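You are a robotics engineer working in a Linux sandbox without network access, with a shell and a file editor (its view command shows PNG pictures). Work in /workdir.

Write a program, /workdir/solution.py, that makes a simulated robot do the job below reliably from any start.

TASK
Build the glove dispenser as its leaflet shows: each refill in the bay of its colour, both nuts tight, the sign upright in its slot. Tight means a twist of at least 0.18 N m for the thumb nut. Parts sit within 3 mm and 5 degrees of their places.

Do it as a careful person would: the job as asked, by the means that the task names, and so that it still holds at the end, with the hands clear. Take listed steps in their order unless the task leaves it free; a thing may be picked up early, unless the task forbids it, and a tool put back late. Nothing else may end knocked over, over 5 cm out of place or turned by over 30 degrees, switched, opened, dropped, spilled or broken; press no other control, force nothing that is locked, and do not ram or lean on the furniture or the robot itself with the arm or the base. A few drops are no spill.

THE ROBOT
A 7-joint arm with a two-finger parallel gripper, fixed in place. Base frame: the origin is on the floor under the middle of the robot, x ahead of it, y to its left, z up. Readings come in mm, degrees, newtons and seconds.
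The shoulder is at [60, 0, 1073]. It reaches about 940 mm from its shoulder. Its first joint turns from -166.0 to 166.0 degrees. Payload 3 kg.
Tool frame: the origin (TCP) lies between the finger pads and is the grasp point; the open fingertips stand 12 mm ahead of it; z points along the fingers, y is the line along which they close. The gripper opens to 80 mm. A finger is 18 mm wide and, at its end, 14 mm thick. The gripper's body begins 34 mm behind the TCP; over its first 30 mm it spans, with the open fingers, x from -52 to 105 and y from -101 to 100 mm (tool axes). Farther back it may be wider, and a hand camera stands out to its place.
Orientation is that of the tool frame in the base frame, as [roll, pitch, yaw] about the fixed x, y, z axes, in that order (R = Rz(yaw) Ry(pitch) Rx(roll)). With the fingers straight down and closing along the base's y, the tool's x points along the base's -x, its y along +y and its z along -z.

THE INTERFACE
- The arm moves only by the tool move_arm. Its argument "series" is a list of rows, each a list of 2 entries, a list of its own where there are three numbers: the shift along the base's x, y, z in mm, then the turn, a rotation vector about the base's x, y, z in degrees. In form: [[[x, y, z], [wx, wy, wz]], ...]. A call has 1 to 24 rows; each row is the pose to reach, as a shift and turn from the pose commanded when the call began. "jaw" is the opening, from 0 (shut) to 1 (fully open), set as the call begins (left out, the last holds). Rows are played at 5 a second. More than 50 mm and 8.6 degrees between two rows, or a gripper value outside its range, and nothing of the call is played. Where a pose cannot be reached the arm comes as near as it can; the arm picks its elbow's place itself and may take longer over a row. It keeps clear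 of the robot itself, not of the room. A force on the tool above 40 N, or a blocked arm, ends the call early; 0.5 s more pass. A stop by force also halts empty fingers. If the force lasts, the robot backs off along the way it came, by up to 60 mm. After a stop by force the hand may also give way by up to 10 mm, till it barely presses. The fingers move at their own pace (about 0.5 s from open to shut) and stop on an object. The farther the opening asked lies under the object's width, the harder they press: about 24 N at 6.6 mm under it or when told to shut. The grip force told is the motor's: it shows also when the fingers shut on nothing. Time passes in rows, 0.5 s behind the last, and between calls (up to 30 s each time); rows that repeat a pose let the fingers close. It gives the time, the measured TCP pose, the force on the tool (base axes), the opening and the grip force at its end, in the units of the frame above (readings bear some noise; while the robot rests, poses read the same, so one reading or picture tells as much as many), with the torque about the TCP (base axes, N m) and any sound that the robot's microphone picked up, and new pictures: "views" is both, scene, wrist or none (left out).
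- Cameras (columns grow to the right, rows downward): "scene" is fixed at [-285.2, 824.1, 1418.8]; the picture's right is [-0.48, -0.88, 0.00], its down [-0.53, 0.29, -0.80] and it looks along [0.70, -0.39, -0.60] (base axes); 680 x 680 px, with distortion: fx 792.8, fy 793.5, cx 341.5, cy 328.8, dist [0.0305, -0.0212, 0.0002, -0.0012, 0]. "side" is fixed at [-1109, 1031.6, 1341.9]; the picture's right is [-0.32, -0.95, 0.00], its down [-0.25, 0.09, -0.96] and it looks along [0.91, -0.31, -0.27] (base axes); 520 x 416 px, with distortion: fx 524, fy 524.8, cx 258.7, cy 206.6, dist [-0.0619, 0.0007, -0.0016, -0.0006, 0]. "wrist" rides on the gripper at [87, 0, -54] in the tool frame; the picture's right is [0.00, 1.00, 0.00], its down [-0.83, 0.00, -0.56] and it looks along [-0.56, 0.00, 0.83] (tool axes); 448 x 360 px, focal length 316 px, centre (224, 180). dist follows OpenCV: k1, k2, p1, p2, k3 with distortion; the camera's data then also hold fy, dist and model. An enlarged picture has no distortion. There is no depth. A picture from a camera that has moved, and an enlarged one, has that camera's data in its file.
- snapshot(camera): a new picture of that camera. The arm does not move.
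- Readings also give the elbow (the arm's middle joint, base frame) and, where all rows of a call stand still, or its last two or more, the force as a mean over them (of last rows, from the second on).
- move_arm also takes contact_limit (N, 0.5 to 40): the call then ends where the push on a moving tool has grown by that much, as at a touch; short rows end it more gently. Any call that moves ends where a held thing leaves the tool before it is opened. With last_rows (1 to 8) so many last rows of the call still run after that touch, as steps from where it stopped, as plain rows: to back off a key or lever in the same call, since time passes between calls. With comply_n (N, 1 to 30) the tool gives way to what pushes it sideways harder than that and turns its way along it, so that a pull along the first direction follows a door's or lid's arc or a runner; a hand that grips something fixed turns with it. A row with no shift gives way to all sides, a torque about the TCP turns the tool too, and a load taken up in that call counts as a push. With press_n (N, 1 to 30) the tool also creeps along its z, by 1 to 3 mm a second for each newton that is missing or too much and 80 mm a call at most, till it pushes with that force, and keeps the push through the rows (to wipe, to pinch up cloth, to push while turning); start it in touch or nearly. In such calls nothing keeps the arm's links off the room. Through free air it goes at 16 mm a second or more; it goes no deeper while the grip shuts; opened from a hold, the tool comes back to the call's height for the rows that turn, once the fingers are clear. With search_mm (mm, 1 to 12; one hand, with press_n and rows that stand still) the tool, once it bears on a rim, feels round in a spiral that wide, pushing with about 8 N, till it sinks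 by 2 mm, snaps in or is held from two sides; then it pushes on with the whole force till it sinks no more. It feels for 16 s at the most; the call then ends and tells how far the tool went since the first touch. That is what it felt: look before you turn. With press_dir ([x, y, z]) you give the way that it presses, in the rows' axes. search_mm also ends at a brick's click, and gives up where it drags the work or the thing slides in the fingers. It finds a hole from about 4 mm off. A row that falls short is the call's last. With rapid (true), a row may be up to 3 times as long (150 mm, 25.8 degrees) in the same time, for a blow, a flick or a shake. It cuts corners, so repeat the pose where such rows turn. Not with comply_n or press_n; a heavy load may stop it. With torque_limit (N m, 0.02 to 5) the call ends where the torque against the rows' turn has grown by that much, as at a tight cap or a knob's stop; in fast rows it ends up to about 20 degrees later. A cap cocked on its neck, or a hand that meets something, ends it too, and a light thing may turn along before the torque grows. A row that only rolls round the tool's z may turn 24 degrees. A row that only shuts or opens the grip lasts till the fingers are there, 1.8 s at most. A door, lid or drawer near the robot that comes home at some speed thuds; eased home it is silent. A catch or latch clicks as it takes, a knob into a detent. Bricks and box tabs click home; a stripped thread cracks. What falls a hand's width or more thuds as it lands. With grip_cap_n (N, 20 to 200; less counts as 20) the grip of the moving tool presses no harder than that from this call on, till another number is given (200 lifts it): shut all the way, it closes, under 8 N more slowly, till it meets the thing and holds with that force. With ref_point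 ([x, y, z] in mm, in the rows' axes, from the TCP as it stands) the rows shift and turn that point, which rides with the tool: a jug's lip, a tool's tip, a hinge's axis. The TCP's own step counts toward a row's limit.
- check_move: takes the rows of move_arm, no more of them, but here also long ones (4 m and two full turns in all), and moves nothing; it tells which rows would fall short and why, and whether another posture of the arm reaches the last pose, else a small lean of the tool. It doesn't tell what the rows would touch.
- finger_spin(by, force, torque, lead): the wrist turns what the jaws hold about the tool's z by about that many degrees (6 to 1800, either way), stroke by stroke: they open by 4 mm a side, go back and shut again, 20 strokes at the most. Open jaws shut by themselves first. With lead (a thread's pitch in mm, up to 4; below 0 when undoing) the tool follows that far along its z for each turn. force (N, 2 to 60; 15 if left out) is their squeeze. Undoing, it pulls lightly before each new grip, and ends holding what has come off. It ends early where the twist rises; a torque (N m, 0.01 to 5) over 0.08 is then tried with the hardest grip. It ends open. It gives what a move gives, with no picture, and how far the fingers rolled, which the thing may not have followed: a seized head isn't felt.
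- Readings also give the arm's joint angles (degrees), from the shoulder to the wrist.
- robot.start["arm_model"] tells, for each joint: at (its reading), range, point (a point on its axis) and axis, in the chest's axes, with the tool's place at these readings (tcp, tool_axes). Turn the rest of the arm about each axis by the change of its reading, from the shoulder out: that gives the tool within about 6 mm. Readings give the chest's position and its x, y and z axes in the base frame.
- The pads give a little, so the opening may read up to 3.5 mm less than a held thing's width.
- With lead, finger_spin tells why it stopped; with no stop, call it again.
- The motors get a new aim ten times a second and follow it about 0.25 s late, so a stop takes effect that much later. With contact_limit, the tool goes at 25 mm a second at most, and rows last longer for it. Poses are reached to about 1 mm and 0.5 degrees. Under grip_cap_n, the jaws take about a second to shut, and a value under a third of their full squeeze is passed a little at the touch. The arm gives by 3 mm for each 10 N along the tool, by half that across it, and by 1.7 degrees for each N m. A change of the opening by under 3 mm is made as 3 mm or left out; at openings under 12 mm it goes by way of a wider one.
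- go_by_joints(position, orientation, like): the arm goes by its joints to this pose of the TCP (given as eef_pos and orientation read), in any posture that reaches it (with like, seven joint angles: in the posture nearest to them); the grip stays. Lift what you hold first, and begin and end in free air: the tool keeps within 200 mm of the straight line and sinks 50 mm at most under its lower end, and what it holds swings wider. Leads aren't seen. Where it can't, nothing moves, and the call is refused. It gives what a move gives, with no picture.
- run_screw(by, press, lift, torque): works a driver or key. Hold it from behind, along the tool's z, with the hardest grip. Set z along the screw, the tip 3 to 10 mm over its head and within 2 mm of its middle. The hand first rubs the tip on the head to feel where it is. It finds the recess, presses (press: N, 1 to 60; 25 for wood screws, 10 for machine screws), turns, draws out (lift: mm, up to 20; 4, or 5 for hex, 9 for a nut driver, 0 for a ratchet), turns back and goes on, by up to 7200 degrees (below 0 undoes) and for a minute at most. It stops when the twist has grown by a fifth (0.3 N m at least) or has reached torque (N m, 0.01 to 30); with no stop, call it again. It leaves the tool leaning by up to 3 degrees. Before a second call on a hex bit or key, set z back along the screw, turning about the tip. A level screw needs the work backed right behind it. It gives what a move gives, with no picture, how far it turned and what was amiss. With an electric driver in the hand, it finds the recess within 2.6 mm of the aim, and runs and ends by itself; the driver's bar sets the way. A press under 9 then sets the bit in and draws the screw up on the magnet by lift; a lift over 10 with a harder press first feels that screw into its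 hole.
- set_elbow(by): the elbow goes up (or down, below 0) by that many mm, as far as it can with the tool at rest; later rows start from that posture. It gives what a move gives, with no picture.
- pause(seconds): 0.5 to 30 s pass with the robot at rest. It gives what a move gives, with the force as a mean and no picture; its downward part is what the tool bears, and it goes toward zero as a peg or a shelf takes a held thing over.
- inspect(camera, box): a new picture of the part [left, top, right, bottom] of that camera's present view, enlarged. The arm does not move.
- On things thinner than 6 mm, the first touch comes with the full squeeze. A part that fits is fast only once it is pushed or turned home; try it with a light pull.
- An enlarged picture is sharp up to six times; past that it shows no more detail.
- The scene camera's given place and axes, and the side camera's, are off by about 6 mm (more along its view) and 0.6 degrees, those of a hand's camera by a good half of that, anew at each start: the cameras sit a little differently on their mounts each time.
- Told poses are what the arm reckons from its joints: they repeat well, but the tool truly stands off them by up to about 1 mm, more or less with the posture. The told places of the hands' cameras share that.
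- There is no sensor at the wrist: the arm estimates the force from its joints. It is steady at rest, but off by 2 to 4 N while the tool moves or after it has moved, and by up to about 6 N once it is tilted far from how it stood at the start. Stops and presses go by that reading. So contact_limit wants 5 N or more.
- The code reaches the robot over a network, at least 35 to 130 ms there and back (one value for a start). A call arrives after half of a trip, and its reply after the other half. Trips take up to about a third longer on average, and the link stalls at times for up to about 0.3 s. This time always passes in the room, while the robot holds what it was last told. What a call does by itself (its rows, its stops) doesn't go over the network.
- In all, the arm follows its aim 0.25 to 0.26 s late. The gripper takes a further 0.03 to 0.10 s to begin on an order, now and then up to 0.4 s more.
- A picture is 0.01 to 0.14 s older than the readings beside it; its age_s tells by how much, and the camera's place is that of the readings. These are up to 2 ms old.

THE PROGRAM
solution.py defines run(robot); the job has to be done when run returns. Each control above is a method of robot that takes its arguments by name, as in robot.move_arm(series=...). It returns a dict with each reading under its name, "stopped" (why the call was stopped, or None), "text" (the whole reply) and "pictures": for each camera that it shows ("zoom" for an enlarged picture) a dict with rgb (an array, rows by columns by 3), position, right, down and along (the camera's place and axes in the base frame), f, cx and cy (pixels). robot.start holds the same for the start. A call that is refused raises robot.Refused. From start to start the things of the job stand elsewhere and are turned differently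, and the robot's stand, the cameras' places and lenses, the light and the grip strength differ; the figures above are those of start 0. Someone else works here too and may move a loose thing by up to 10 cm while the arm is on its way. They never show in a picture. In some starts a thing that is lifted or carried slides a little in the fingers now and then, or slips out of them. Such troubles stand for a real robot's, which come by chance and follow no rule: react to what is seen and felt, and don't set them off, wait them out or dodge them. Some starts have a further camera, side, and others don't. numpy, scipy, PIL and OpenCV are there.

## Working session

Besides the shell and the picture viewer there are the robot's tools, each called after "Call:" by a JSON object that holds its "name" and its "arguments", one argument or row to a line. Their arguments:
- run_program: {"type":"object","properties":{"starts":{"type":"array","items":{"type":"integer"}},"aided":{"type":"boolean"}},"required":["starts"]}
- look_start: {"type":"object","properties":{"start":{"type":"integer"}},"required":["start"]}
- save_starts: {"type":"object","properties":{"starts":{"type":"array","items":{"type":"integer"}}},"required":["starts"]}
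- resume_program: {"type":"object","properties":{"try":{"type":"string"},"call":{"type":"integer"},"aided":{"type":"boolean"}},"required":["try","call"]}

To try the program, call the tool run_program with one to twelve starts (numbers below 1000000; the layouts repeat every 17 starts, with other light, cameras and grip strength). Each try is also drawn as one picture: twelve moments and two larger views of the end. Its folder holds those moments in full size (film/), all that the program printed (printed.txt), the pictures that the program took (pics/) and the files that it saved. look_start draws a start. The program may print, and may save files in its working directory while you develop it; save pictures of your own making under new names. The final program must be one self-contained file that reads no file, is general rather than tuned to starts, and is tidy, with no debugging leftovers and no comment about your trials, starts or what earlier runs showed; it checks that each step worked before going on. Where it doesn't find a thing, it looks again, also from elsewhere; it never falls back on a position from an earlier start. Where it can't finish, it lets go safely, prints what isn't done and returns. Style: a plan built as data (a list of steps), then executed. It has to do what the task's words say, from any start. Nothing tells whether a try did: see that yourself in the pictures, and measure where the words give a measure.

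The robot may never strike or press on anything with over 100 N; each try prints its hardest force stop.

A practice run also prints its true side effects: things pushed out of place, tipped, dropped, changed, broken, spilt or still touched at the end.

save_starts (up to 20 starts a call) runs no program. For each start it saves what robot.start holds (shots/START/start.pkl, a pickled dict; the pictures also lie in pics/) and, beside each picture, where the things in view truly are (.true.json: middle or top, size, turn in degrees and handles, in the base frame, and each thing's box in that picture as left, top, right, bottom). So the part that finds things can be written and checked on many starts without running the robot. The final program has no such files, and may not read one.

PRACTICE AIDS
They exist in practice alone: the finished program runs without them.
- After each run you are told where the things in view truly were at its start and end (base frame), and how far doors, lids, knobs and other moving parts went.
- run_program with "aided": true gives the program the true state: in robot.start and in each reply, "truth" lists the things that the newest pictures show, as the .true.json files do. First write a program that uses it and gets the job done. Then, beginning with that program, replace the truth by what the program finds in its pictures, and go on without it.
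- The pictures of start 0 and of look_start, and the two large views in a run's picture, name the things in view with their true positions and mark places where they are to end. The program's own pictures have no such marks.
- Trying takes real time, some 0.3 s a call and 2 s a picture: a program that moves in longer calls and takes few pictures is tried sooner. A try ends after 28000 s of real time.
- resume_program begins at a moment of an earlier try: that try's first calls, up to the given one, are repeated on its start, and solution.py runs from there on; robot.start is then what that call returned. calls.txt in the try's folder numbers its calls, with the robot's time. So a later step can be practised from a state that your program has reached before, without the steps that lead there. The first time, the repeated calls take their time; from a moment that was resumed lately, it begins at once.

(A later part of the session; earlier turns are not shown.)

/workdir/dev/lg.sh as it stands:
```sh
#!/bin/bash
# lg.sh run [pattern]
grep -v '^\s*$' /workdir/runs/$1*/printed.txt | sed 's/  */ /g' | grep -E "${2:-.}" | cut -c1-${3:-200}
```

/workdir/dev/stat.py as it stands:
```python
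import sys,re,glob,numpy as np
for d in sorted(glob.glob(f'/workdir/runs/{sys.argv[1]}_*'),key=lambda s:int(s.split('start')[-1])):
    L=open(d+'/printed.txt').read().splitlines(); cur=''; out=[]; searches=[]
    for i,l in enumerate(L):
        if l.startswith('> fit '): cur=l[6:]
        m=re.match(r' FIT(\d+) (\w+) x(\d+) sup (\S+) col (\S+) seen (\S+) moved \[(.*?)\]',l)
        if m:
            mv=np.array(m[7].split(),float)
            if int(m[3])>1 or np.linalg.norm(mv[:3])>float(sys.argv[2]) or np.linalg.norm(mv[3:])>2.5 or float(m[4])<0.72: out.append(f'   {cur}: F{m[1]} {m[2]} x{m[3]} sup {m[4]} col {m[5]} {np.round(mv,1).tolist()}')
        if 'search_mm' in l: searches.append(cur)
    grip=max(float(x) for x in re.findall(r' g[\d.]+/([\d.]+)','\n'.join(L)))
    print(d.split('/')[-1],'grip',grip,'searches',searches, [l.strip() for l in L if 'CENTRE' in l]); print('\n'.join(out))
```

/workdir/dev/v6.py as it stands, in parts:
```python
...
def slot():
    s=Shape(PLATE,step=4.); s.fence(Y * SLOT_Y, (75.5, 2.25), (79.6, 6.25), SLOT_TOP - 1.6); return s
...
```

```bash
cd /workdir && dev/lg.sh 024_start10 "." 220 | awk '/> fit left thumb nut/,/> fit sign/' | grep -v "^ FIT" | head -150
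```

```text
> fit left thumb nut
> survey
 PARTS [('thumb nut', [462.9, 161.5, 731.2]), ('thumb nut', [516.0, 189.2, 731.2]), ('sign', [629.7, 243.4, 790.6])]
 GRASP thumb nut cost 0.17 gap 44.0 grip [-0. 0. 9.5] pitch 0 posture [351.24 61.84] [145.15 -64.96]
 GRASP thumb nut cost 1.15 gap 44.0 grip [-0. 0. 9.5] pitch 0 posture [294.73 42.53] [145.15 -64.96]
> take thumb nut
> surround thumb nut
 GRASP thumb nut cost 0.17 gap 44.0 grip [-0. 0. 9.5] pitch 0 posture [351.24 61.84] [145.15 -64.96]
 #301 t396 move_a 23 [[27.9, -199.4, -49.1], [8.2, 5.2, -162.0]] {'jaw': 1.0} -> [449.5, 261.2, 915.8] F[-0.3, -0.4, 0.6] g80.0/0.1 q7 -6.5 ez 1385 
 #302 t400 move_a 12 [[13.9, -99.7, -24.5], [0.0, -3.7, -81.1]] {'jaw': 1.0} -> [462.9, 161.9, 891.5] F[-0.5, -1.0, 1.5] g80.0/0.0 q7 61.8 ez 1389 
 #303 t401 move_a 4 [[0.0, -0.4, -90.8], [-0.1, -0.1, -0.0]] {'jaw': 1.0} -> [462.7, 160.9, 800.9] F[0.3, -2.1, 1.8] g80.0/0.0 q7 60.9 ez 1356 
 #304 t402 pause {'seconds': 0.5} -> [462.7, 160.9, 800.9] F[0.1, -2.0, 1.9] g80.0/0.1 q7 61.0 ez 1356 
 GRASP thumb nut cost 0.17 gap 44.0 grip [-0. 0. 9.5] pitch 0 posture [350.24 61.89] [145.15 -64.96]
 #307 t404 move_a 4 [[1.2, 1.4, -41.7], [0.1, 0.2, -0.1]] {'jaw': 0.55} -> [464.4, 163.0, 758.7] F[-0.4, -3.0, 2.0] g44.1/0.0 q7 60.6 ez 1330 
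 #308 t405 pause {'seconds': 0.5} -> [464.5, 163.0, 758.9] F[-0.4, -2.8, 2.0] g44.1/0.0 q7 60.6 ez 1330 
 #311 t407 move_a 2 [[-0.4, -0.4, -0.0], [0.0, 0.0, 0.0]] -> [463.3, 162.7, 759.0] F[-1.1, -2.7, 1.7] g44.1/0.1 q7 60.5 ez 1330 
 #312 t408 move_a 2 [[0.4, -0.2, -0.0], [0.0, 0.0, 0.0]] -> [463.3, 162.7, 758.9] F[-1.0, -2.8, 1.7] g44.1/0.2 q7 60.6 ez 1330 
 #313 t409 move_a 2 [[0.4, -0.2, -0.0], [0.0, 0.0, 0.0]] -> [464.5, 162.4, 758.8] F[-0.4, -2.5, 1.5] g44.1/0.1 q7 60.5 ez 1330 
 #314 t410 move_a 2 [[-0.4, -0.1, 0.0], [0.0, 0.0, 0.0]] -> [464.5, 162.5, 758.8] F[-0.4, -2.5, 1.5] g44.1/0.1 q7 60.5 ez 1330 
 #315 t411 move_a 2 [[-0.4, -0.1, 0.0], [0.0, 0.0, 0.0]] -> [463.8, 161.8, 758.7] F[-0.1, -1.4, 1.6] g44.1/0.1 q7 60.5 ez 1330 
 #316 t412 move_a 2 [[0.1, 0.3, 0.0], [0.0, 0.0, 0.0]] -> [463.8, 161.8, 758.7] F[0.0, -1.4, 1.6] g44.1/0.1 q7 60.5 ez 1330 
 #317 t413 move_a 4 [[-0.0, -0.0, -17.8], [0.0, 0.0, 0.0]] {'contact_limit': 7} -> [464.3, 162.1, 741.5] F[-1.1, -2.4, 1.7] g44.1/0.0 q7 60.3 ez 1318 
 TRUE thumb nut [463.0, 163.0, 732.0] -61.0 0
 #318 t414 move_a 2 [[0.0, 0.0, 0.0], [0.0, 0.0, 0.0]] {'jaw': 0.0} -> [464.0, 162.3, 741.5] F[-1.1, -2.6, 2.5] g24.6/43.1 q7 60.1 ez 1318 
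 TRUE thumb nut [463.0, 163.0, 756.0] -61.0 0
 #319 t416 move_a 5 [[0.0, 0.0, 25.0], [0.0, 0.0, 0.0]] -> [463.7, 162.2, 766.4] F[-0.9, -0.5, 1.7] g24.6/43.4 q7 60.2 ez 1335 
> line_up
 TRUE thumb nut [462.0, 162.0, 892.0] -61.0 0
 #320 t418 move_a 6 [[0.0, 0.0, 135.5], [0.0, 0.0, 0.0]] -> [463.3, 162.0, 901.3] F[-0.4, -2.1, 1.6] g24.6/43.2 q7 61.9 ez 1391 
 TRUE thumb nut [477.0, 548.0, 892.0] 92.0 0
 #321 t423 move_a 22 [[13.6, 387.0, 0.9], [0.1, 0.0, 153.1]] -> [477.1, 548.7, 902.2] F[-0.7, -2.3, 1.1] g24.6/42.4 q7 -50.1 ez 1277 
 #322 t424 pause {'seconds': 0.5} -> [477.3, 548.7, 902.4] F[-0.7, -2.3, 0.9] g24.6/43.3 q7 -50.1 ez 1277 
 TRUE thumb nut [476.0, 550.0, 848.0] 92.0 0
 #326 t426 move_a 3 [[-1.3, 1.4, -44.1], [-0.2, -0.0, 0.4]] -> [476.0, 550.6, 858.3] F[0.1, -1.7, 0.9] g24.6/43.4 q7 -49.4 ez 1258 
 #327 t428 pause {'seconds': 0.5} -> [476.0, 550.5, 858.4] F[0.1, -1.6, 0.8] g24.6/43.0 q7 -49.4 ez 1258 
> insert
 TRUE thumb nut [500.0, 493.0, 846.0] 92.0 0
 #331 t431 move_a 6 [[23.5, -55.6, -3.2], [-0.1, -0.0, -0.1]] -> [499.8, 494.4, 855.6] F[-0.9, -1.3, 1.7] g24.6/43.3 q7 -53.6 ez 1277 
 TRUE thumb nut [500.0, 494.0, 840.0] 92.0 0
 #332 t432 move_a 2 [[-0.0, -0.0, -5.4], [0.0, 0.0, 0.0]] -> [499.7, 494.9, 850.2] F[-0.9, -1.7, -0.8] g24.6/43.1 q7 -53.4 ez 1274 
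 TRUE thumb nut [500.0, 494.0, 830.0] 93.0 0
 #333 t433 move_a 5 [[-0.0, -0.0, -9.0], [0.0, 0.0, 0.0]] {'contact_limit': 10} -> [499.8, 495.0, 840.3] F[-1.2, -1.8, 1.8] g24.6/43.4 q7 -53.2 ez 1269 
 OFF [-0.26 0.1 1.92 0.24 -0.2 0.1 ]
 TRUE thumb nut [500.0, 494.0, 828.0] 93.0 0
 #334 t435 move_a 3 [[-0.0, -0.0, -4.9], [0.0, 0.0, 0.0]] {'contact_limit': 10} -> [499.5, 494.7, 838.3] F[-0.9, -3.5, 4.2] g24.6/43.0 q7 -53.1 ez 1269 
 #335 t436 pause {'seconds': 0.5} -> [499.5, 494.7, 838.3] F[-0.9, -3.3, 4.1] g24.6/43.1 q7 -53.1 ez 1269 
 OFF [ 0.21 -0.09 0.34 0.13 0.01 0.1 ]
> let_go
 #338 t438 move_a 2 [[0.0, 0.0, 0.0], [0.0, 0.0, 0.0]] {'jaw': 0.3} -> [499.5, 494.7, 838.3] F[0.5, -2.1, 0.1] g25.0/23.0 q7 -53.1 ez 1269 
 #339 t439 move_a 2 [[0.0, 0.0, 0.0], [0.0, 0.0, 0.0]] {'jaw': 0.47} -> [499.5, 494.7, 838.3] F[0.4, -2.2, 0.0] g37.8/0.1 q7 -53.1 ez 1269 
> tighten left thumb nut
> follow_nut thumb nut
 #340 t440 pause {'seconds': 0.5} -> [499.5, 494.7, 838.3] F[0.4, -2.2, 0.0] g37.8/0.0 q7 -53.1 ez 1269 
 #343 t441 move_a 2 [[0.0, 0.0, -0.2], [0.4, -0.0, -0.0]] -> [499.4, 494.8, 835.3] F[-0.9, -2.3, 1.5] g37.8/0.0 q7 -53.1 ez 1268 
 HEIGHT follow_nut 6.631482884427896
 TRUE side cheek [282.0, 449.0, 768.0] 24.0 0
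 TRUE thumb nut [500.0, 494.0, 825.0] 87.0 0
 #344 t508 finger {'by': 1800, 'force': 60, 'torque': 0.35, 'lead': 1.0} -> [499.9, 493.6, 832.5] F[-0.7, -1.6, 1.3] g38.6/0.0 q7 118.8 ez 1270 
 TEXT mean force: [-0.67, -1.26, 1.46] | wrist_torque: [0.14, 0.04, -0.05] | stops so far: 1, the hardest at 40 N | fingers rolled: 1090.0 | strokes: 7
> follow_nut thumb nut
 #345 t509 pause {'seconds': 0.5} -> [500.0, 493.6, 832.5] F[-0.7, -1.6, 1.2] g38.6/0.0 q7 118.8 ez 1270 
 #348 t510 move_a 2 [[0.0, 0.0, 2.2], [0.8, -0.2, -0.0]] -> [500.1, 493.6, 834.4] F[0.0, -1.3, 1.1] g38.6/0.1 q7 117.4 ez 1271 
 HEIGHT follow_nut 3.2615451975146925
 TRUE thumb nut [500.0, 493.0, 823.0] -93.0 0
 #349 t573 finger {'by': 1462, 'force': 60, 'torque': 0.35, 'lead': 1.0} -> [500.2, 492.9, 830.7] F[0.6, -1.3, 3.2] g38.4/0.1 q7 118.6 ez 1269 
 TEXT mean force: [0.24, -1.54, 2.47] | wrist_torque: [0.07, 0.12, -0.03] | stops so far: 1, the hardest at 40 N | fingers rolled: 900.0 | strokes: 6
> follow_nut thumb nut
 #350 t574 pause {'seconds': 0.5} -> [500.2, 492.9, 830.7] F[0.6, -1.4, 3.3] g38.4/0.2 q7 118.6 ez 1269 
 #353 t576 move_a 2 [[0.0, 0.0, 1.3], [0.6, -0.8, -0.0]] -> [499.9, 492.8, 832.3] F[-2.7, -1.1, 1.0] g38.4/0.1 q7 117.8 ez 1271 
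 HEIGHT follow_nut 0.5948083097650851
> stands_fast
 #354 t580 move_a 19 [[0.0, 0.0, 0.0], [-0.4, -0.3, 133.8]] -> [499.9, 492.9, 832.1] F[-0.6, -0.1, 2.1] g38.4/0.0 q7 -2.9 ez 1273 
 #355 t582 move_a 2 [[0.0, 0.0, 0.0], [0.0, 0.0, 0.0]] {'jaw': 0.0} -> [499.8, 493.2, 832.1] F[-0.7, 0.7, 1.8] g25.0/43.4 q7 -2.9 ez 1273 
 TRUE thumb nut [500.0, 493.0, 823.0] -149.0 0
 #356 t584 move_a 9 [[0.0, 0.0, 0.0], [0.3, 0.1, -55.0]] -> [499.8, 493.6, 832.1] F[-1.9, -1.8, 1.2] g25.0/42.7 q7 46.7 ez 1274 
 TRUE thumb nut [500.0, 493.0, 823.0] -156.0 0
 #357 t585 move_a 2 [[0.0, 0.0, 0.0], [0.0, -0.0, -7.0]] -> [499.8, 493.6, 832.1] F[-0.4, 0.7, 0.4] g25.0/43.4 q7 53.1 ez 1274 
 TRUE thumb nut [500.0, 493.0, 823.0] -163.0 0
 #358 t586 move_a 2 [[0.0, 0.0, 0.0], [0.1, -0.0, -7.0]] -> [499.8, 493.6, 832.1] F[0.0, -0.8, 1.1] g25.0/42.4 q7 59.2 ez 1274 
 TRUE thumb nut [500.0, 493.0, 823.0] -170.0 0
 #359 t587 move_a 2 [[0.0, 0.0, 0.0], [0.1, -0.0, -7.0]] -> [499.8, 493.6, 832.1] F[0.7, -0.6, 1.3] g25.0/42.5 q7 65.4 ez 1273 
 TRUE thumb nut [500.0, 493.0, 823.0] -177.0 0
 #360 t588 move_a 2 [[0.0, 0.0, 0.0], [0.1, -0.0, -7.0]] -> [499.8, 493.6, 832.1] F[0.5, 0.8, 1.9] g25.0/43.3 q7 71.8 ez 1273 
 TRUE thumb nut [500.0, 493.0, 823.0] 177.0 0
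 #361 t589 move_a 2 [[0.0, 0.0, 0.0], [0.0, -0.0, -7.0]] -> [499.8, 493.7, 832.0] F[1.2, 1.1, 2.5] g25.0/43.6 q7 77.8 ez 1272 
 TRUE thumb nut [500.0, 493.0, 823.0] 169.0 0
 #362 t590 move_a 2 [[0.0, 0.0, 0.0], [0.0, -0.0, -7.0]] -> [499.8, 493.7, 832.0] F[-0.6, 0.5, 0.7] g25.0/43.3 q7 83.3 ez 1271 
 TRUE thumb nut [500.0, 493.0, 823.0] 163.0 0
 #363 t591 move_a 2 [[0.0, 0.0, 0.0], [0.0, -0.0, -7.0]] -> [499.8, 493.7, 832.0] F[-3.0, -1.0, 1.2] g25.0/42.8 q7 89.4 ez 1271 
 #364 t592 move_a 2 [[0.0, 0.0, 0.0], [0.0, 0.0, 0.0]] {'jaw': 0.47} -> [500.4, 492.7, 831.8] F[-2.2, -1.6, 1.8] g38.0/0.1 q7 89.4 ez 1272 
 HEIGHT stands_fast False
 TRUE side cheek [484.0, 533.0, 768.0] 22.0 0
 TRUE blue glove refill [438.0, 515.0, 768.0] 23.0 0
 TRUE thumb nut [500.0, 493.0, 822.0] 79.0 0
 #365 t617 finger {'by': 502, 'force': 60, 'torque': 0.35, 'lead': 1.0} -> [499.9, 493.7, 832.1] F[-0.8, -1.3, 0.3] g39.5/0.0 q7 -35.8 ez 1269 the twist at the wrist rose to the torque asked for
 TEXT mean force: [-0.95, -1.33, 0.42] | wrist_torque: [0.08, -0.02, -0.04] | stops so far: 1, the hardest at 40 N | fingers rolled: 84.0 | strokes: 3 | stopped: the twist at the wrist rose to the torque asked for
> follow_nut thumb nut
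 #366 t618 pause {'seconds': 0.5} -> [499.9, 493.7, 832.1] F[-0.8, -1.3, 0.3] g39.5/0.0 q7 -35.8 ez 1269 
 #369 t619 move_a 2 [[0.0, 0.0, -0.2], [-0.0, 0.3, 0.0]] -> [499.9, 493.7, 832.1] F[-0.8, -1.3, 0.3] g39.5/0.1 q7 -35.8 ez 1269 
 #370 t620 move_a 2 [[0.0, 0.0, 0.0], [-0.0, 0.2, 0.0]] -> [500.0, 493.7, 832.0] F[-1.0, -0.5, 1.5] g39.5/0.1 q7 -36.7 ez 1268 
 #371 t621 move_a 2 [[0.0, 0.0, 0.0], [-0.1, -0.1, -0.3]] -> [500.0, 493.7, 832.1] F[-1.6, -0.5, 1.7] g39.5/0.1 q7 -36.2 ez 1268 
 #372 t622 move_a 2 [[0.0, 0.0, 0.0], [-0.1, -0.1, -0.0]] -> [500.0, 493.7, 832.0] F[-1.7, -0.5, 1.8] g39.5/0.1 q7 -36.2 ez 1268 
 HEIGHT follow_nut 0.41791239849953854
> stands_fast
 #373 t623 move_a 2 [[0.0, 0.0, 0.0], [0.0, 0.0, 0.0]] -> [500.1, 493.7, 832.0] F[-1.6, -0.4, 1.8] g39.5/0.0 q7 -36.2 ez 1268 
 #374 t625 move_a 2 [[0.0, 0.0, 0.0], [0.0, 0.0, 0.0]] {'jaw': 0.0} -> [500.0, 493.5, 832.0] F[-2.8, -3.0, 1.4] g24.6/42.7 q7 -35.8 ez 1269 
 TRUE thumb nut [500.0, 493.0, 822.0] 56.0 0
 #375 t627 move_a 9 [[0.0, 0.0, 0.0], [0.2, 0.0, -55.0]] -> [500.3, 493.5, 831.9] F[1.1, -1.9, 1.1] g24.6/43.1 q7 12.9 ez 1273 
 #376 t628 move_a 2 [[0.0, 0.0, 0.0], [0.0, 0.0, -7.0]] -> [500.3, 493.4, 831.9] F[-1.3, -1.8, 1.4] g24.8/42.8 q7 19.0 ez 1273 
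 #377 t629 move_a 2 [[0.0, 0.0, 0.0], [0.0, 0.0, -7.0]] -> [500.4, 493.4, 831.9] F[-0.9, -1.4, 1.4] g25.0/43.1 q7 25.4 ez 1273 
 #378 t630 move_a 2 [[0.0, 0.0, 0.0], [0.0, 0.0, -7.0]] -> [500.2, 493.3, 831.9] F[-0.1, -4.9, 2.3] g24.8/43.2 q7 32.0 ez 1273 
 #379 t631 move_a 2 [[0.0, 0.0, 0.0], [0.0, 0.0, -7.0]] -> [500.2, 493.3, 831.9] F[-0.9, -0.7, 1.7] g24.6/43.2 q7 38.2 ez 1274 
 #380 t632 move_a 2 [[0.0, 0.0, 0.0], [0.0, 0.0, -7.0]] -> [500.2, 493.2, 831.9] F[0.1, 0.1, 1.0] g24.6/42.8 q7 43.8 ez 1274 
 #381 t633 move_a 2 [[0.0, 0.0, 0.0], [0.0, 0.0, -7.0]] -> [501.0, 493.1, 831.8] F[1.8, -3.3, 2.4] g25.0/43.3 q7 50.3 ez 1273 
 TRUE thumb nut [500.0, 493.0, 822.0] 54.0 0
 #382 t634 move_a 2 [[0.0, 0.0, 0.0], [-0.0, -0.0, -7.0]] -> [499.8, 493.2, 831.9] F[0.4, -5.4, 0.4] g25.0/42.5 q7 57.0 ez 1273 
 #383 t636 move_a 2 [[0.0, 0.0, 0.0], [0.0, 0.0, 0.0]] {'jaw': 0.47} -> [499.8, 493.2, 831.9] F[-0.3, -2.0, 0.4] g37.8/0.0 q7 57.1 ez 1273 
 HEIGHT stands_fast True
 #384 t638 move_a 5 [[0.0, 0.0, 40.0], [0.0, 0.0, 0.0]] -> [499.5, 493.2, 871.5] F[-0.8, -1.4, 1.6] g37.8/0.0 q7 57.3 ez 1291 
> check_seat thumb nut
 #385 t639 move_a 2 [[0.0, 0.0, 19.7], [0.0, 0.0, 0.0]] -> [499.8, 493.5, 892.0] F[-0.3, -1.3, 1.2] g37.8/0.1 q7 57.4 ez 1299 
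 #386 t640 move_a 4 [[-22.7, 4.5, 88.3], [1.9, 10.2, -0.0]] {'jaw': 1.0} -> [477.6, 498.6, 980.4] F[-0.4, -1.1, 0.0] g79.8/0.1 q7 53.4 ez 1322 
 #387 t641 pause {'seconds': 0.5} -> [477.5, 498.6, 979.9] F[-0.2, -0.8, -0.8] g79.8/0.0 q7 53.4 ez 1322 
 #388 t642 pause {'seconds': 0.5} -> [477.5, 498.6, 980.0] F[-0.3, -0.8, -0.9] g79.8/0.1 q7 53.4 ez 1322 
 SEAT thumb nut [-0.09 0.14 0.13 0.17 -0.21 0. ]
> fit right thumb nut
> survey
 PARTS [('thumb nut', [516.0, 189.2, 731.2]), ('sign', [629.7, 243.4, 790.6])]
 GRASP thumb nut cost 1.15 gap 44.0 grip [-0. 0. 9.5] pitch 0 posture [294.73 42.53] [331.26 -53.4 ]
> take thumb nut
> surround thumb nut
 GRASP thumb nut cost 1.15 gap 44.0 grip [-0. 0. 9.5] pitch 0 posture [294.73 42.53] [331.26 -53.4 ]
 #390 t646 move_a 10 [[38.5, -309.4, -89.1], [-2.8, -10.1, -10.1]] {'jaw': 1.0} -> [515.6, 188.8, 891.7] F[-1.9, -1.4, 0.9] g79.8/0.1 q7 40.6 ez 1374 
 TRUE marker pen [935.0, 271.0, 729.0] -42.0 0
 #391 t647 move_a 4 [[0.4, 0.4, -91.0], [-0.1, -0.1, 0.1]] {'jaw': 1.0} -> [515.6, 189.1, 799.7] F[-1.0, -1.7, 1.0] g79.8/0.1 q7 37.8 ez 1336 
 #392 t648 pause {'seconds': 0.5} -> [515.7, 189.2, 799.8] F[-0.9, -1.8, 1.2] g79.8/0.2 q7 37.8 ez 1337 
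 GRASP thumb nut cost 1.49 gap 44.0 grip [-0. 0. 9.5] pitch 0 posture [293.88 42.64] [331.26 -53.4 ]
 #395 t650 move_a 4 [[1.0, 1.3, -40.4], [0.1, 0.3, 0.1]] {'jaw': 0.55} -> [517.0, 190.2, 758.9] F[-1.2, -2.6, 1.7] g43.9/0.0 q7 35.0 ez 1312 
 #396 t651 pause {'seconds': 0.5} -> [516.9, 190.2, 759.1] F[-1.1, -2.6, 1.7] g43.9/0.0 q7 35.0 ez 1312 
 #399 t653 move_a 2 [[0.0, 0.0, 0.0], [-0.0, -0.2, 0.1]] -> [516.8, 190.3, 759.1] F[-1.3, -2.0, 1.3] g43.9/0.0 q7 35.3 ez 1312 
 #400 t654 move_a 4 [[-0.0, -0.0, -18.0], [0.0, 0.0, 0.0]] {'contact_limit': 7} -> [517.1, 190.5, 741.4] F[-2.0, -1.2, 1.2] g43.9/0.0 q7 34.9 ez 1300 
 TRUE thumb nut [516.0, 191.0, 732.0] -64.0 0
 #401 t656 move_a 2 [[0.0, 0.0, 0.0], [0.0, 0.0, 0.0]] {'jaw': 0.0} -> [517.0, 190.5, 741.4] F[-1.9, -1.2, 1.2] g24.6/43.1 q7 34.9 ez 1300 
 TRUE thumb nut [516.0, 190.0, 757.0] -64.0 0
 #402 t657 move_a 5 [[0.0, 0.0, 25.0], [0.0, 0.0, 0.0]] -> [517.6, 190.4, 766.8] F[-0.6, -2.2, 0.6] g24.6/43.1 q7 35.5 ez 1316 
> line_up
 TRUE thumb nut [516.0, 190.0, 891.0] -64.0 0
 #403 t659 move_a 6 [[0.0, 0.0, 134.4], [0.0, 0.0, 0.0]] -> [517.2, 190.0, 900.7] F[-1.2, -1.8, 0.0] g24.6/43.1 q7 41.1 ez 1376 
 TRUE thumb nut [277.0, 465.0, 892.0] 69.0 0
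 #404 t663 move_a 19 [[-240.0, 275.2, 0.4], [-0.0, 0.0, 133.1]] -> [277.1, 466.0, 901.7] F[-1.4, -1.6, 1.0] g24.6/42.9 q7 -44.7 ez 1371 
```

```bash
cd /workdir && dev/lg.sh 024_start10 "." 220 | awk '/> fit sign/,/built/' | head -150
```

```text
> fit sign
> survey
 PARTS [('sign', [629.7, 243.4, 790.6])]
 GRASP sign cost 0.17 gap 22.0 grip [ 0. 14. 54.5] pitch 0 posture [201.3 -4.77] [ 245.14 -153.94]
> take sign
> surround sign
 GRASP sign cost 0.17 gap 22.0 grip [ 0. 14. 54.5] pitch 0 posture [201.3 -4.77] [ 245.14 -153.94]
 TRUE glue stick [935.0, 338.0, 768.0] -25.0 0
 #464 t888 move_a 11 [[341.0, -177.4, -74.9], [1.4, -10.5, 41.6]] {'jaw': 1.0} -> [618.0, 236.9, 905.4] F[-0.6, -1.3, 0.1] g80.0/0.1 q7 -16.8 ez 1327 
 #465 t889 pause {'seconds': 0.5} -> [617.9, 237.0, 905.3] F[-0.7, -1.3, 0.0] g80.0/0.2 q7 -16.7 ez 1327 
 FIT94 see_loose x1 sup 0.88 col 1.00 seen 0.78 moved [ 1.23 0.06 0.56 -0.14 0.03 0.05] at [629.09 244.5 791.14] yaw 117.85 pics [466]
 GRASP sign cost 0.17 gap 22.0 grip [ 0. 14. 54.5] pitch 0 posture [201.48 -4.71] [ 245.14 -153.94]
 #467 t890 move_a 3 [[-1.2, 1.0, -26.7], [0.1, -0.4, 0.1]] {'jaw': 0.28} -> [616.7, 237.5, 877.8] F[0.0, -1.6, 1.0] g22.5/0.0 q7 -17.6 ez 1318 
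 #468 t892 pause {'seconds': 0.5} -> [616.9, 238.0, 878.0] F[-0.1, -1.7, 1.1] g22.5/0.0 q7 -17.6 ez 1317 
 #469 t893 pause {'seconds': 0.5} -> [616.9, 238.0, 878.1] F[-0.1, -1.6, 1.1] g22.5/0.1 q7 -17.6 ez 1318 
 FIT95 see_loose x1 sup 0.89 col 1.00 seen 0.81 moved [-0.3 -0.19 -0.32 -0.03 -0. -0.08] at [629.4 244.32 790.82] yaw 117.76 pics [470]
 #471 t895 move_a 7 [[-0.0, -0.0, -32.8], [0.0, 0.0, 0.0]] {'contact_limit': 7} -> [617.1, 238.1, 845.4] F[-0.9, -1.9, 0.8] g22.5/0.0 q7 -19.0 ez 1303 
 #472 t896 move_a 2 [[0.0, 0.0, 0.0], [0.0, 0.0, 0.0]] {'jaw': 0.0} -> [617.0, 237.8, 844.9] F[-0.4, -2.6, 0.2] g4.0/43.2 q7 -19.3 ez 1303 
 TRUE gloves sign [627.0, 244.0, 817.0] 28.0 0
 #473 t898 move_a 5 [[0.0, 0.0, 25.0], [0.0, 0.0, 0.0]] -> [616.7, 237.6, 870.3] F[0.0, -1.7, 0.7] g4.0/42.8 q7 -18.1 ez 1315 
> line_up
 TRUE gloves sign [627.0, 244.0, 953.0] 28.0 0
 #474 t900 move_a 6 [[0.0, 0.0, 135.8], [0.0, 0.0, 0.0]] -> [616.1, 237.9, 1006.5] F[-0.4, -1.2, 0.1] g4.0/43.1 q7 -11.8 ez 1358 
 TRUE gloves sign [429.0, 411.0, 952.0] -171.0 0
 #475 t905 move_a 23 [[-175.5, 174.1, -0.3], [-0.0, -0.3, 161.2]] -> [441.0, 412.4, 1005.8] F[-0.4, 0.2, 1.7] g4.0/42.4 q7 -142.7 ez 1378 
 TRUE gloves sign [414.0, 424.0, 953.0] -156.0 0
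 #476 t906 move_a 3 [[-16.0, 15.8, -0.0], [0.0, -0.0, 14.7]] -> [424.9, 428.3, 1006.3] F[-0.4, -2.2, 0.2] g4.0/43.3 q7 -154.9 ez 1378 
 #477 t907 pause {'seconds': 0.5} -> [425.1, 428.2, 1006.3] F[-0.4, -2.1, 0.2] g4.0/43.2 q7 -154.8 ez 1378 
 FIT96 see_load x1 sup 0.98 col 1.00 seen 0.67 moved [ 0.63 1.94 -0.31 0.1 0.06 -0.16] at [414.34 423.15 951.86] yaw -66.66 pics [478, 479]
 FIT97 refit_base x1 sup 0.91 col 0.99 seen 0.37 moved [ 1.44 1.84 -0.25 0.01 0.01 0.14] at [382.16 488.21 731.24] yaw -156.36 pics [478, 479]
 TRUE gloves sign [411.0, 420.0, 827.0] -156.0 0
 #480 t910 move_a 5 [[-2.6, -2.6, -125.1], [-0.5, -0.0, 0.3]] -> [422.1, 424.8, 880.7] F[-0.4, -0.3, -0.1] g4.0/43.2 q7 -158.1 ez 1347 
 #481 t911 pause {'seconds': 0.5} -> [422.2, 425.0, 881.0] F[-0.4, -0.1, -0.1] g4.0/42.4 q7 -158.1 ez 1347 
 #482 t912 pause {'seconds': 0.5} -> [422.2, 425.0, 881.0] F[-0.3, -0.3, -0.1] g4.0/43.5 q7 -158.1 ez 1347 
 FIT98 see_load x1 sup 0.95 col 1.00 seen 0.67 moved [ 0.28 0.26 0.08 0.04 -0.05 0. ] at [411.71 419.31 826.71] yaw -66.05 pics [483, 484]
 FIT99 refit_base x1 sup 0.93 col 0.50 seen 0.30 moved [-0.09 0.45 0.59 -0.01 0.02 0.08] at [382.42 487.84 731.84] yaw -156.29 pics [483, 484]
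 FIT100 refine_base x1 sup 0.99 col 0.50 seen 0.07 moved [-0.03 0.04 0.14 0. -0. -0. ] at [382.46 487.81 731.97] yaw -156.29 pics [484]
> insert
 TRUE gloves sign [412.0, 421.0, 825.0] -156.0 0
 #485 t914 move_a 2 [[0.4, 0.3, -2.1], [-0.0, -0.1, -0.2]] -> [423.2, 426.1, 879.1] F[0.5, -0.7, -0.5] g4.0/42.8 q7 -158.1 ez 1346 
 TRUE gloves sign [412.0, 421.0, 820.0] -156.0 0
 #486 t915 move_a 2 [[-0.0, -0.0, -5.2], [0.0, 0.0, 0.0]] -> [423.7, 426.1, 873.5] F[0.7, -1.0, 0.0] g4.0/42.6 q7 -158.2 ez 1344 
 #487 t916 move_a 2 [[-0.5, -0.5, 0.0], [0.0, 0.0, 0.0]] -> [422.3, 425.3, 873.8] F[-0.3, -1.0, -0.9] g4.0/42.7 q7 -158.2 ez 1345 
 #488 t917 move_a 2 [[0.3, -0.0, 0.0], [0.0, 0.0, 0.0]] -> [422.3, 425.3, 873.7] F[-0.3, -1.0, -0.8] g4.0/43.0 q7 -158.2 ez 1345 
 #489 t918 move_a 2 [[0.3, -0.0, 0.0], [0.0, 0.0, 0.0]] -> [423.0, 425.2, 873.5] F[-0.6, -0.7, -0.4] g4.0/43.3 q7 -158.3 ez 1344 
 TRUE gloves sign [412.0, 420.0, 815.0] -156.0 1
 #490 t920 move_a 5 [[-0.0, -0.0, -9.0], [0.0, 0.0, 0.0]] {'contact_limit': 10} -> [424.0, 425.7, 868.1] F[0.0, -1.7, 1.2] g4.0/43.2 q7 -158.5 ez 1342 stopped in row 5: the force on the tool changed by as much as was ask
 TEXT wrist_torque: [0.19, 0.07, -0.04] | stops so far: 1, the hardest at 40 N | stopped in row 5: the force on the tool changed by as much as was asked; the commanded pose now lies on the row's line, as far along as the
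 #491 t922 pause {'seconds': 0.5} -> [422.7, 424.8, 868.8] F[-0.2, -1.4, 1.9] g4.0/43.4 q7 -158.0 ez 1342 
 #492 t923 pause {'seconds': 0.5} -> [422.7, 424.8, 868.8] F[-0.1, -1.3, 1.9] g4.0/42.9 q7 -158.0 ez 1342 
 FIT101 see_load x1 sup 0.93 col 1.00 seen 0.67 moved [-0.19 -0.05 1.21 -0.31 0.07 0.16] at [412.12 418.97 815.75] yaw -65.89 pics [493]
 OFF [ 0.55 -0.32 16.19 -0.51 -0.15 0.4 ]
> feel_round
 TRUE gloves sign [407.0, 420.0, 808.0] -156.0 7
 #494 t929 move_a 5 [[0.0, 0.0, 0.0], [0.0, 0.0, 0.0]] {'press_n': 10, 'search_mm': 3, 'press_dir': [0, 0, -1]} -> [423.4, 428.3, 859.4] F[-1.8, -0.6, -0.5] g4.0/42.9 q7 -159.0 ez 1332 stopped in row 5: it sank and bears
 TEXT mean force: [0.04, -0.68, 7.8] | wrist_torque: [0.09, -0.07, 0.03] | the tool went since the first touch: [0.4, 2.8, -9.3] | stops so far: 1, the hardest at 40 N | stopped in row 5: it sank and bears again, or is h
 #495 t930 pause {'seconds': 0.5} -> [423.6, 428.2, 859.4] F[-1.6, -0.6, -0.9] g4.0/42.9 q7 -159.0 ez 1332 
 FIT102 see_load x45 sup 0.79 col 1.00 seen 0.56 moved [ 0.15 4.05 -2.94 10.3 -0.06 -0.03] at [412.01 421.15 804.45] yaw -66.42 pics [496]
 OFF [-1.5 0.43 4.9 4.19 -0.91 -0.1 ]
> straighten
 TRUE gloves sign [412.0, 421.0, 812.0] -156.0 10
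 #497 t933 move_a 6 [[8.5, 1.7, 0.9], [-0.9, 4.2, 0.1]] -> [432.3, 430.5, 862.2] F[-0.7, -1.9, 4.2] g4.0/43.1 q7 -161.4 ez 1325 
 #498 t934 move_a 2 [[0.0, 0.0, 0.0], [-0.0, 0.2, 0.1]] -> [432.2, 430.4, 862.1] F[-0.6, -2.3, 4.4] g4.0/43.3 q7 -161.4 ez 1325 
 #499 t935 move_a 2 [[0.0, 0.0, 0.0], [-0.0, 0.2, 0.1]] -> [432.8, 430.1, 862.3] F[-1.8, -1.6, 5.5] g4.0/42.4 q7 -161.8 ez 1325 
 #500 t936 move_a 2 [[-0.6, -0.2, -0.0], [0.0, 0.0, 0.0]] -> [432.0, 429.7, 862.1] F[-1.4, -2.3, 5.0] g4.0/43.2 q7 -161.7 ez 1325 
 OFF [-0.3 5.03 8.6 0.29 -0.01 0.08]
 #501 t938 move_a 6 [[-0.0, -0.0, -11.6], [0.0, 0.0, 0.0]] {'contact_limit': 15.0} -> [431.9, 430.6, 862.5] F[-1.9, -1.5, 4.0] g4.0/43.4 q7 -161.7 ez 1324 stopped in row 5: the force on the tool changed by as much as was
 TEXT wrist_torque: [0.13, -0.19, -0.01] | stops so far: 1, the hardest at 40 N | stopped in row 5: the force on the tool changed by as much as was asked; the commanded pose now lies on the row's line, as far along as th
 #502 t939 pause {'seconds': 0.5} -> [431.8, 429.6, 862.1] F[-2.3, -0.8, 1.1] g4.0/42.6 q7 -161.8 ez 1325 
 #503 t940 pause {'seconds': 0.5} -> [431.8, 429.6, 862.1] F[-2.2, -0.8, 0.9] g4.0/43.4 q7 -161.8 ez 1325 
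 FIT103 see_load x1 sup 0.82 col 1.00 seen 0.61 moved [ 0.08 -1.07 -0.94 -2.45 -0.09 -0.03] at [415.08 421.2 807.38] yaw -66.25 pics [504]
 OFF [-0.31 3.26 7.82 -2.66 -0. 0.03]
> feel_round
 TRUE gloves sign [415.0, 422.0, 807.0] -156.0 6
 #505 t958 move_a 5 [[0.0, 0.0, 0.0], [0.0, 0.0, 0.0]] {'press_n': 10, 'search_mm': 3, 'press_dir': [0, 0, -1]} -> [431.1, 428.8, 858.6] F[-3.1, -2.5, 11.2] g4.2/43.3 q7 -162.5 ez 1324 
 #506 t959 pause {'seconds': 0.5} -> [431.1, 428.8, 858.7] F[-2.8, -2.3, 10.9] g4.2/42.8 q7 -162.6 ez 1324 
 FIT104 see_load x6 sup 0.89 col 1.00 seen 0.52 moved [ 0.51 8.11 -0.3 0.29 0.41 -0.26] at [422.3 423.29 803.26] yaw -64.78 pics [507]
 OFF [ 0.67 10.71 3.68 -2.08 0.68 1.52]
> feel_round
 TRUE gloves sign [415.0, 422.0, 804.0] -156.0 4
 #508 t976 move_a 5 [[0.0, 0.0, 0.0], [0.0, 0.0, 0.0]] {'press_n': 10, 'search_mm': 3, 'press_dir': [0, 0, -1]} -> [429.3, 428.1, 855.7] F[-6.7, -3.9, 10.3] g4.0/42.8 q7 -160.2 ez 1323 
 #509 t977 pause {'seconds': 0.5} -> [429.3, 428.2, 855.7] F[-6.7, -3.8, 10.2] g4.0/43.0 q7 -160.2 ez 1323 
 FIT105 see_load x1 sup 0.93 col 1.00 seen 0.55 moved [-0.43 -2.84 2.24 -0.25 -0.37 0.23] at [417.24 421.99 802.71] yaw -66.42 pics [510]
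 OFF [-0.17 5.55 3.14 -2.83 0.24 -0.13]
> feel_round
 TRUE gloves sign [410.0, 418.0, 800.0] -156.0 2
 #511 t994 move_a 5 [[0.0, 0.0, 0.0], [0.0, 0.0, 0.0]] {'press_n': 10, 'search_mm': 3, 'press_dir': [0, 0, -1]} -> [422.1, 421.6, 852.5] F[-1.1, -1.3, 1.6] g4.0/43.0 q7 -160.0 ez 1331 stopped in row 5: it sank and bears 
 TEXT mean force: [-3.56, -2.18, 8.62] | wrist_torque: [0.18, -0.16, 0.03] | the tool went since the first touch: [-7.4, -6.6, -3.4] | stops so far: 1, the hardest at 40 N | stopped in row 5: it sank and bears again, or 
 #512 t996 pause {'seconds': 0.5} -> [422.1, 421.6, 852.6] F[-1.3, -1.4, 1.2] g4.0/42.8 q7 -159.9 ez 1331 
 FIT106 see_load x1 sup 0.85 col 1.00 seen 0.53 moved [-0.07 -0.37 0.78 0.6 -0.17 0.09] at [411.3 417.84 799.82] yaw -66.47 pics [513]
 OFF [ 1.23 -1.56 0.26 0.47 1.85 -0.2 ]
> let_go
 TRUE gloves sign [410.0, 420.0, 800.0] -157.0 0
 #514 t997 move_a 2 [[0.0, 0.0, 0.0], [0.0, 0.0, 0.0]] {'jaw': 0.3} -> [422.1, 421.6, 852.5] F[-1.7, -1.2, 1.2] g23.9/0.1 q7 -159.9 ez 1331 
> stand_upright sign
 #515 t998 pause {'seconds': 0.5} -> [422.1, 421.6, 852.6] F[-1.8, -1.2, 1.2] g23.9/0.1 q7 -159.9 ez 1331 
 FIT107 seen_in_seat x1 sup 0.91 col 1.00 seen 0.62 moved [-0.51 -1.09 -0.72 -0.08 -0.28 -0.23] at [411.04 419.63 798.84] yaw -66.52 pics [516]
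 SEAT sign [-0.51 -1.09 -0.72 -0.08 -0.28 -0.23]
 #517 t1000 move_a 5 [[0.0, 0.0, 40.0], [0.0, 0.0, 0.0]] -> [422.3, 421.4, 892.2] F[-0.7, -2.2, 0.5] g23.9/0.0 q7 -159.3 ez 1346 
> check_seat sign
 #518 t1002 move_a 5 [[10.3, 7.8, 125.8], [5.5, -17.5, -0.3]] {'jaw': 1.0} -> [431.5, 429.2, 1018.4] F[0.9, -1.1, 1.9] g80.0/0.1 q7 -149.0 ez 1385 
 #519 t1003 pause {'seconds': 0.5} -> [431.5, 429.1, 1018.1] F[0.8, -1.0, 2.1] g80.0/0.0 q7 -149.1 ez 1385 
 #520 t1004 pause {'seconds': 0.5} -> [431.5, 429.1, 1018.2] F[0.8, -1.1, 2.0] g80.0/0.1 q7 -149.1 ez 1385 
 FIT108 refit_base x1 sup 0.88 col 0.90 seen 0.56 moved [-0.31 -0.43 -0.68 0.01 0.02 -0.13] at [382.57 488.33 731.29] yaw -156.42 pics [521]
 FIT109 seen_in_seat x1 sup 1.00 col 1.00 seen 0.55 moved [ 0.05 -0.73 0.09 0.15 0.05 0.02] at [411.52 419.72 798.98] yaw -66.40 pics [521]
 SEAT sign [ 0.05 -0.73 0.09 0.15 0.05 0.02]
> check_all
 #522 t1009 move_a 21 [[-91.7, -6.6, -9.9], [6.0, 5.4, -147.0]] {'jaw': 1.0} -> [340.4, 423.0, 1008.4] F[0.2, -1.7, 1.7] g80.0/0.1 q7 0.0 ez 1390 
 #523 t1010 pause {'seconds': 0.5} -> [340.5, 423.0, 1008.2] F[0.2, -1.7, 1.6] g80.0/0.1 q7 0.0 ez 1390 
 FIT110 refit_base x1 sup 0.86 col 0.33 seen 0.60 moved [-0.19 -2.17 0.04 0.03 -0.03 -0.02] at [381.88 490.39 731.33] yaw -156.44 pics [524]
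 FIT111 seen_in_seat x1 sup 0.95 col 0.91 seen 0.62 moved [ 0.39 0.78 0.32 0.75 0.01 -0.96] at [482.11 533.49 768.39] yaw -157.31 pics [524]
 SEAT cheek [ 0.39 0.78 0.32 0.75 0.01 -0.96]
 FIT112 seen_in_seat x1 sup 0.92 col 1.00 seen 0.69 moved [ 0.13 0.06 0.19 -0.04 0.12 0.29] at [282.02 447.47 767.76] yaw -156.08 pics [524]
 SEAT cheek [ 0.13 0.06 0.19 -0.04 0.12 0.29]
 FIT113 seen_in_seat x1 sup 0.96 col 0.95 seen 0.71 moved [ 0.11 0.04 0.16 0.05 0.19 -0.04] at [437.19 514.9 767.63] yaw -156.50 pics [524]
 SEAT blue refill [ 0.11 0.04 0.16 0.05 0.19 -0.04]
 FIT114 seen_in_seat x1 sup 0.97 col 0.75 seen 0.76 moved [-0.17 0.11 0.01 -0.17 0.2 0.13] at [382.52 490.68 767.34] yaw -156.45 pics [524]
 SEAT green refill [-0.17 0.11 0.01 -0.17 0.2 0.13]
 FIT115 seen_in_seat x1 sup 0.96 col 1.00 seen 0.82 moved [-0.62 -0.1 -0.1 0.11 -0.01 -0.36] at [327.65 466.1 767.09] yaw -156.56 pics [524]
 SEAT orange refill [-0.62 -0.1 -0.1 0.11 -0.01 -0.36]
 FIT116 seen_in_seat x1 sup 0.72 col 1.00 seen 0.71 moved [ 0.03 0.38 -0.21 -0.35 0.2 0.14] at [399.2 449.51 809.2 ] yaw -66.30 pics [524]
 SEAT keeper bar [ 0.03 0.38 -0.21 -0.35 0.2 0.14]
 FIT117 seen_in_seat x1 sup 0.71 col 1.00 seen 1.00 moved [ 0.04 -0.12 0.25 0.02 0.32 -0. ] at [499.18 493.71 822.41] yaw -156.43 pics [524]
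 SEAT thumb nut [ 0.04 -0.12 0.25 0.02 0.32 -0. ]
 FIT118 seen_in_seat x1 sup 0.80 col 1.00 seen 1.00 moved [-0.13 0.05 0.36 0.16 0.1 0. ] at [299.32 406.57 822.02] yaw -156.43 pics [524]
 SEAT thumb nut [-0.13 0.05 0.36 0.16 0.1 0. ]
 FIT119 seen_in_seat x1 sup 0.90 col 1.00 seen 0.93 moved [ 0.07 -0.1 -0.03 0.08 -0.19 -0.04] at [410.76 421.71 798.93] yaw -66.46 pics [524]
 SEAT sign [ 0.07 -0.1 -0.03 0.08 -0.19 -0.04]
> withdraw hand
 #525 t1014 move_a 9 [[-167.2, -3.8, 84.4], [2.0, -3.7, -56.4]] {'jaw': 1.0} -> [173.5, 418.5, 1092.4] F[0.4, -1.1, 1.1] g80.0/0.1 q7 69.1 ez 1396 
The dispenser is built.
```

```bash
cd /workdir && for b in 021 022 024; do python dev/stat.py $b 30 | grep searches; done; for r in runs/021* runs/022*; do echo $r $(tail -5 $r/printed.txt | grep -E "built|Could" | head -2); done
```

```text
021_start1 grip 0.1 searches [] []
021_start2 grip 0.2 searches [] []
022_start1 grip 26.0 searches ['keeper bar'] ['CENTRE (np.float64(0.38195770404534723),)']
022_start2 grip 24.8 searches ['cheek', 'cheek', 'cheek', 'cheek', 'cheek'] ['CENTRE (np.float64(-0.07393328522086778),)']
022_start3 grip 40.0 searches [] ['CENTRE (np.float64(0.12030676672651652),)']
022_start4 grip 35.9 searches ['cheek', 'cheek', 'cheek', 'cheek', 'cheek', 'keeper bar'] ['CENTRE (np.float64(0.831895199740601),)']
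022_start5 grip 25.6 searches [] ['CENTRE (np.float64(-1.3295602331904552),)']
022_start6 grip 26.7 searches [] ['CENTRE (np.float64(0.22219605610373683),)']
022_start7 grip 24.7 searches ['cheek', 'keeper bar'] ['CENTRE (np.float64(-0.23597404961419904),)']
022_start8 grip 33.0 searches [] ['CENTRE (np.float64(-0.5091881071582598),)']
024_start9 grip 41.8 searches ['keeper bar'] ['CENTRE (np.float64(1.3453255207816894),)']
024_start10 grip 43.7 searches ['keeper bar', 'sign', 'sign', 'sign', 'sign'] ['CENTRE (np.float64(-1.1692980021776662),)']
024_start12 grip 38.7 searches [] ['CENTRE (np.float64(-1.3135770115297998),)']
runs/021_start1
runs/021_start2
runs/021_start3
runs/022_start1
runs/022_start2
runs/022_start3
runs/022_start4
runs/022_start5
runs/022_start6
runs/022_start7
runs/022_start8Traceback (most recent call last):
  File "/workdir/dev/stat.py", line 11, in <module>
    grip=max(float(x) for x in re.findall(r' g[\d.]+/([\d.]+)','\n'.join(L)))
ValueError: max() iterable argument is empty
```

```bash
cd /workdir && for r in 021_start1 021_start2 021_start3 022_start1 022_start2 022_start3 022_start4 022_start5 022_start6 022_start7 022_start8; do echo == $r; dev/lg.sh $r "." 200 | awk '/> fit sign/,/built|Could/' | grep -E "OFF|contact_limit|search_mm|SEAT sign" | head -8; done
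```

```text
== 021_start1
== 021_start2
== 021_start3
== 022_start1
== 022_start2
== 022_start3
== 022_start4
== 022_start5
== 022_start6
 #393 t741 move_a 7 [[-0.0, -0.0, -33.7], [0.0, 0.0, 0.0]] {'contact_limit': 7} -> [734.8, 302.5, 843.7] F[-0.8, -0.7, 1.0] g21.7/0.1 q7 -15.8 ez 1214 
 #410 t760 move_a 5 [[-0.0, -0.0, -9.0], [0.0, 0.0, 0.0]] {'contact_limit': 10} -> [534.3, 549.4, 861.3] F[0.3, -0.2, 1.1] g4.2/26.4 q7 -71.7 ez 1230 
 OFF [-0.13 -0.03 11.26 0.24 -0. -0. ]
 #411 t762 move_a 8 [[-0.0, -0.0, -14.3], [0.0, 0.0, 0.0]] {'contact_limit': 10} -> [535.3, 549.4, 851.9] F[1.4, -1.8, 9.2] g4.2/26.0 q7 -71.9 ez 1225 
 OFF [-0.93 -0.02 0.86 0.2 -0.34 -0.01]
== 022_start7
== 022_start8
```

```bash
cd /workdir && ls runs/024_start10/pics | tail -40 | tr '\n' ' '; ls runs/024_start10 | head; python - <<'E'
import cv2,glob,numpy as np
fs=sorted(glob.glob('/workdir/runs/024_start10/fit09[89].jpg')+glob.glob('/workdir/runs/024_start10/fit10[01].jpg'))
print(fs,[cv2.imread(f).shape for f in fs])
E
```

```text
488_wrist.json 488_wrist.png 489_zoom.json 489_zoom.png 493_wrist.json 493_wrist.png 494_zoom.json 494_zoom.png 514_wrist.json 514_wrist.png 517_wrist.json 517_wrist.png 521_wrist.json 521_wrist.png 529_wrist.json 529_wrist.png 530_zoom.json 530_zoom.png 534_wrist.json 534_wrist.png 535_zoom.json 535_zoom.png 545_wrist.json 545_wrist.png 548_wrist.json 548_wrist.png 556_wrist.json 556_wrist.png 559_wrist.json 559_wrist.png 563_wrist.json 563_wrist.png 566_wrist.json 566_wrist.png 569_wrist.json 569_wrist.png 574_wrist.json 574_wrist.png 577_wrist.json 577_wrist.png calls.txt
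film
film.png
fit000.jpg
fit001.jpg
fit002.jpg
fit003.jpg
fit004.jpg
fit005.jpg
fit006.jpg
['/workdir/runs/024_start10/fit098.jpg', '/workdir/runs/024_start10/fit099.jpg', '/workdir/runs/024_start10/fit100.jpg', '/workdir/runs/024_start10/fit101.jpg'] [(504, 1254, 3), (504, 1254, 3), (504, 627, 3), (504, 627, 3)]
```

```bash
cd /workdir && python - <<'E'
import cv2,numpy as np
a=[cv2.imread(f'/workdir/runs/024_start10/pics/{n}.png') for n in ('534_wrist','535_zoom','545_wrist','530_zoom')]
a=[cv2.resize((255*(x/255.)**.6).astype(np.uint8),(700,562),interpolation=cv2.INTER_CUBIC) for x in a]
cv2.imwrite('v/slot.png',np.vstack([np.hstack(a[:2]),np.hstack(a[2:])]))
E
```

```text
(no output)
```

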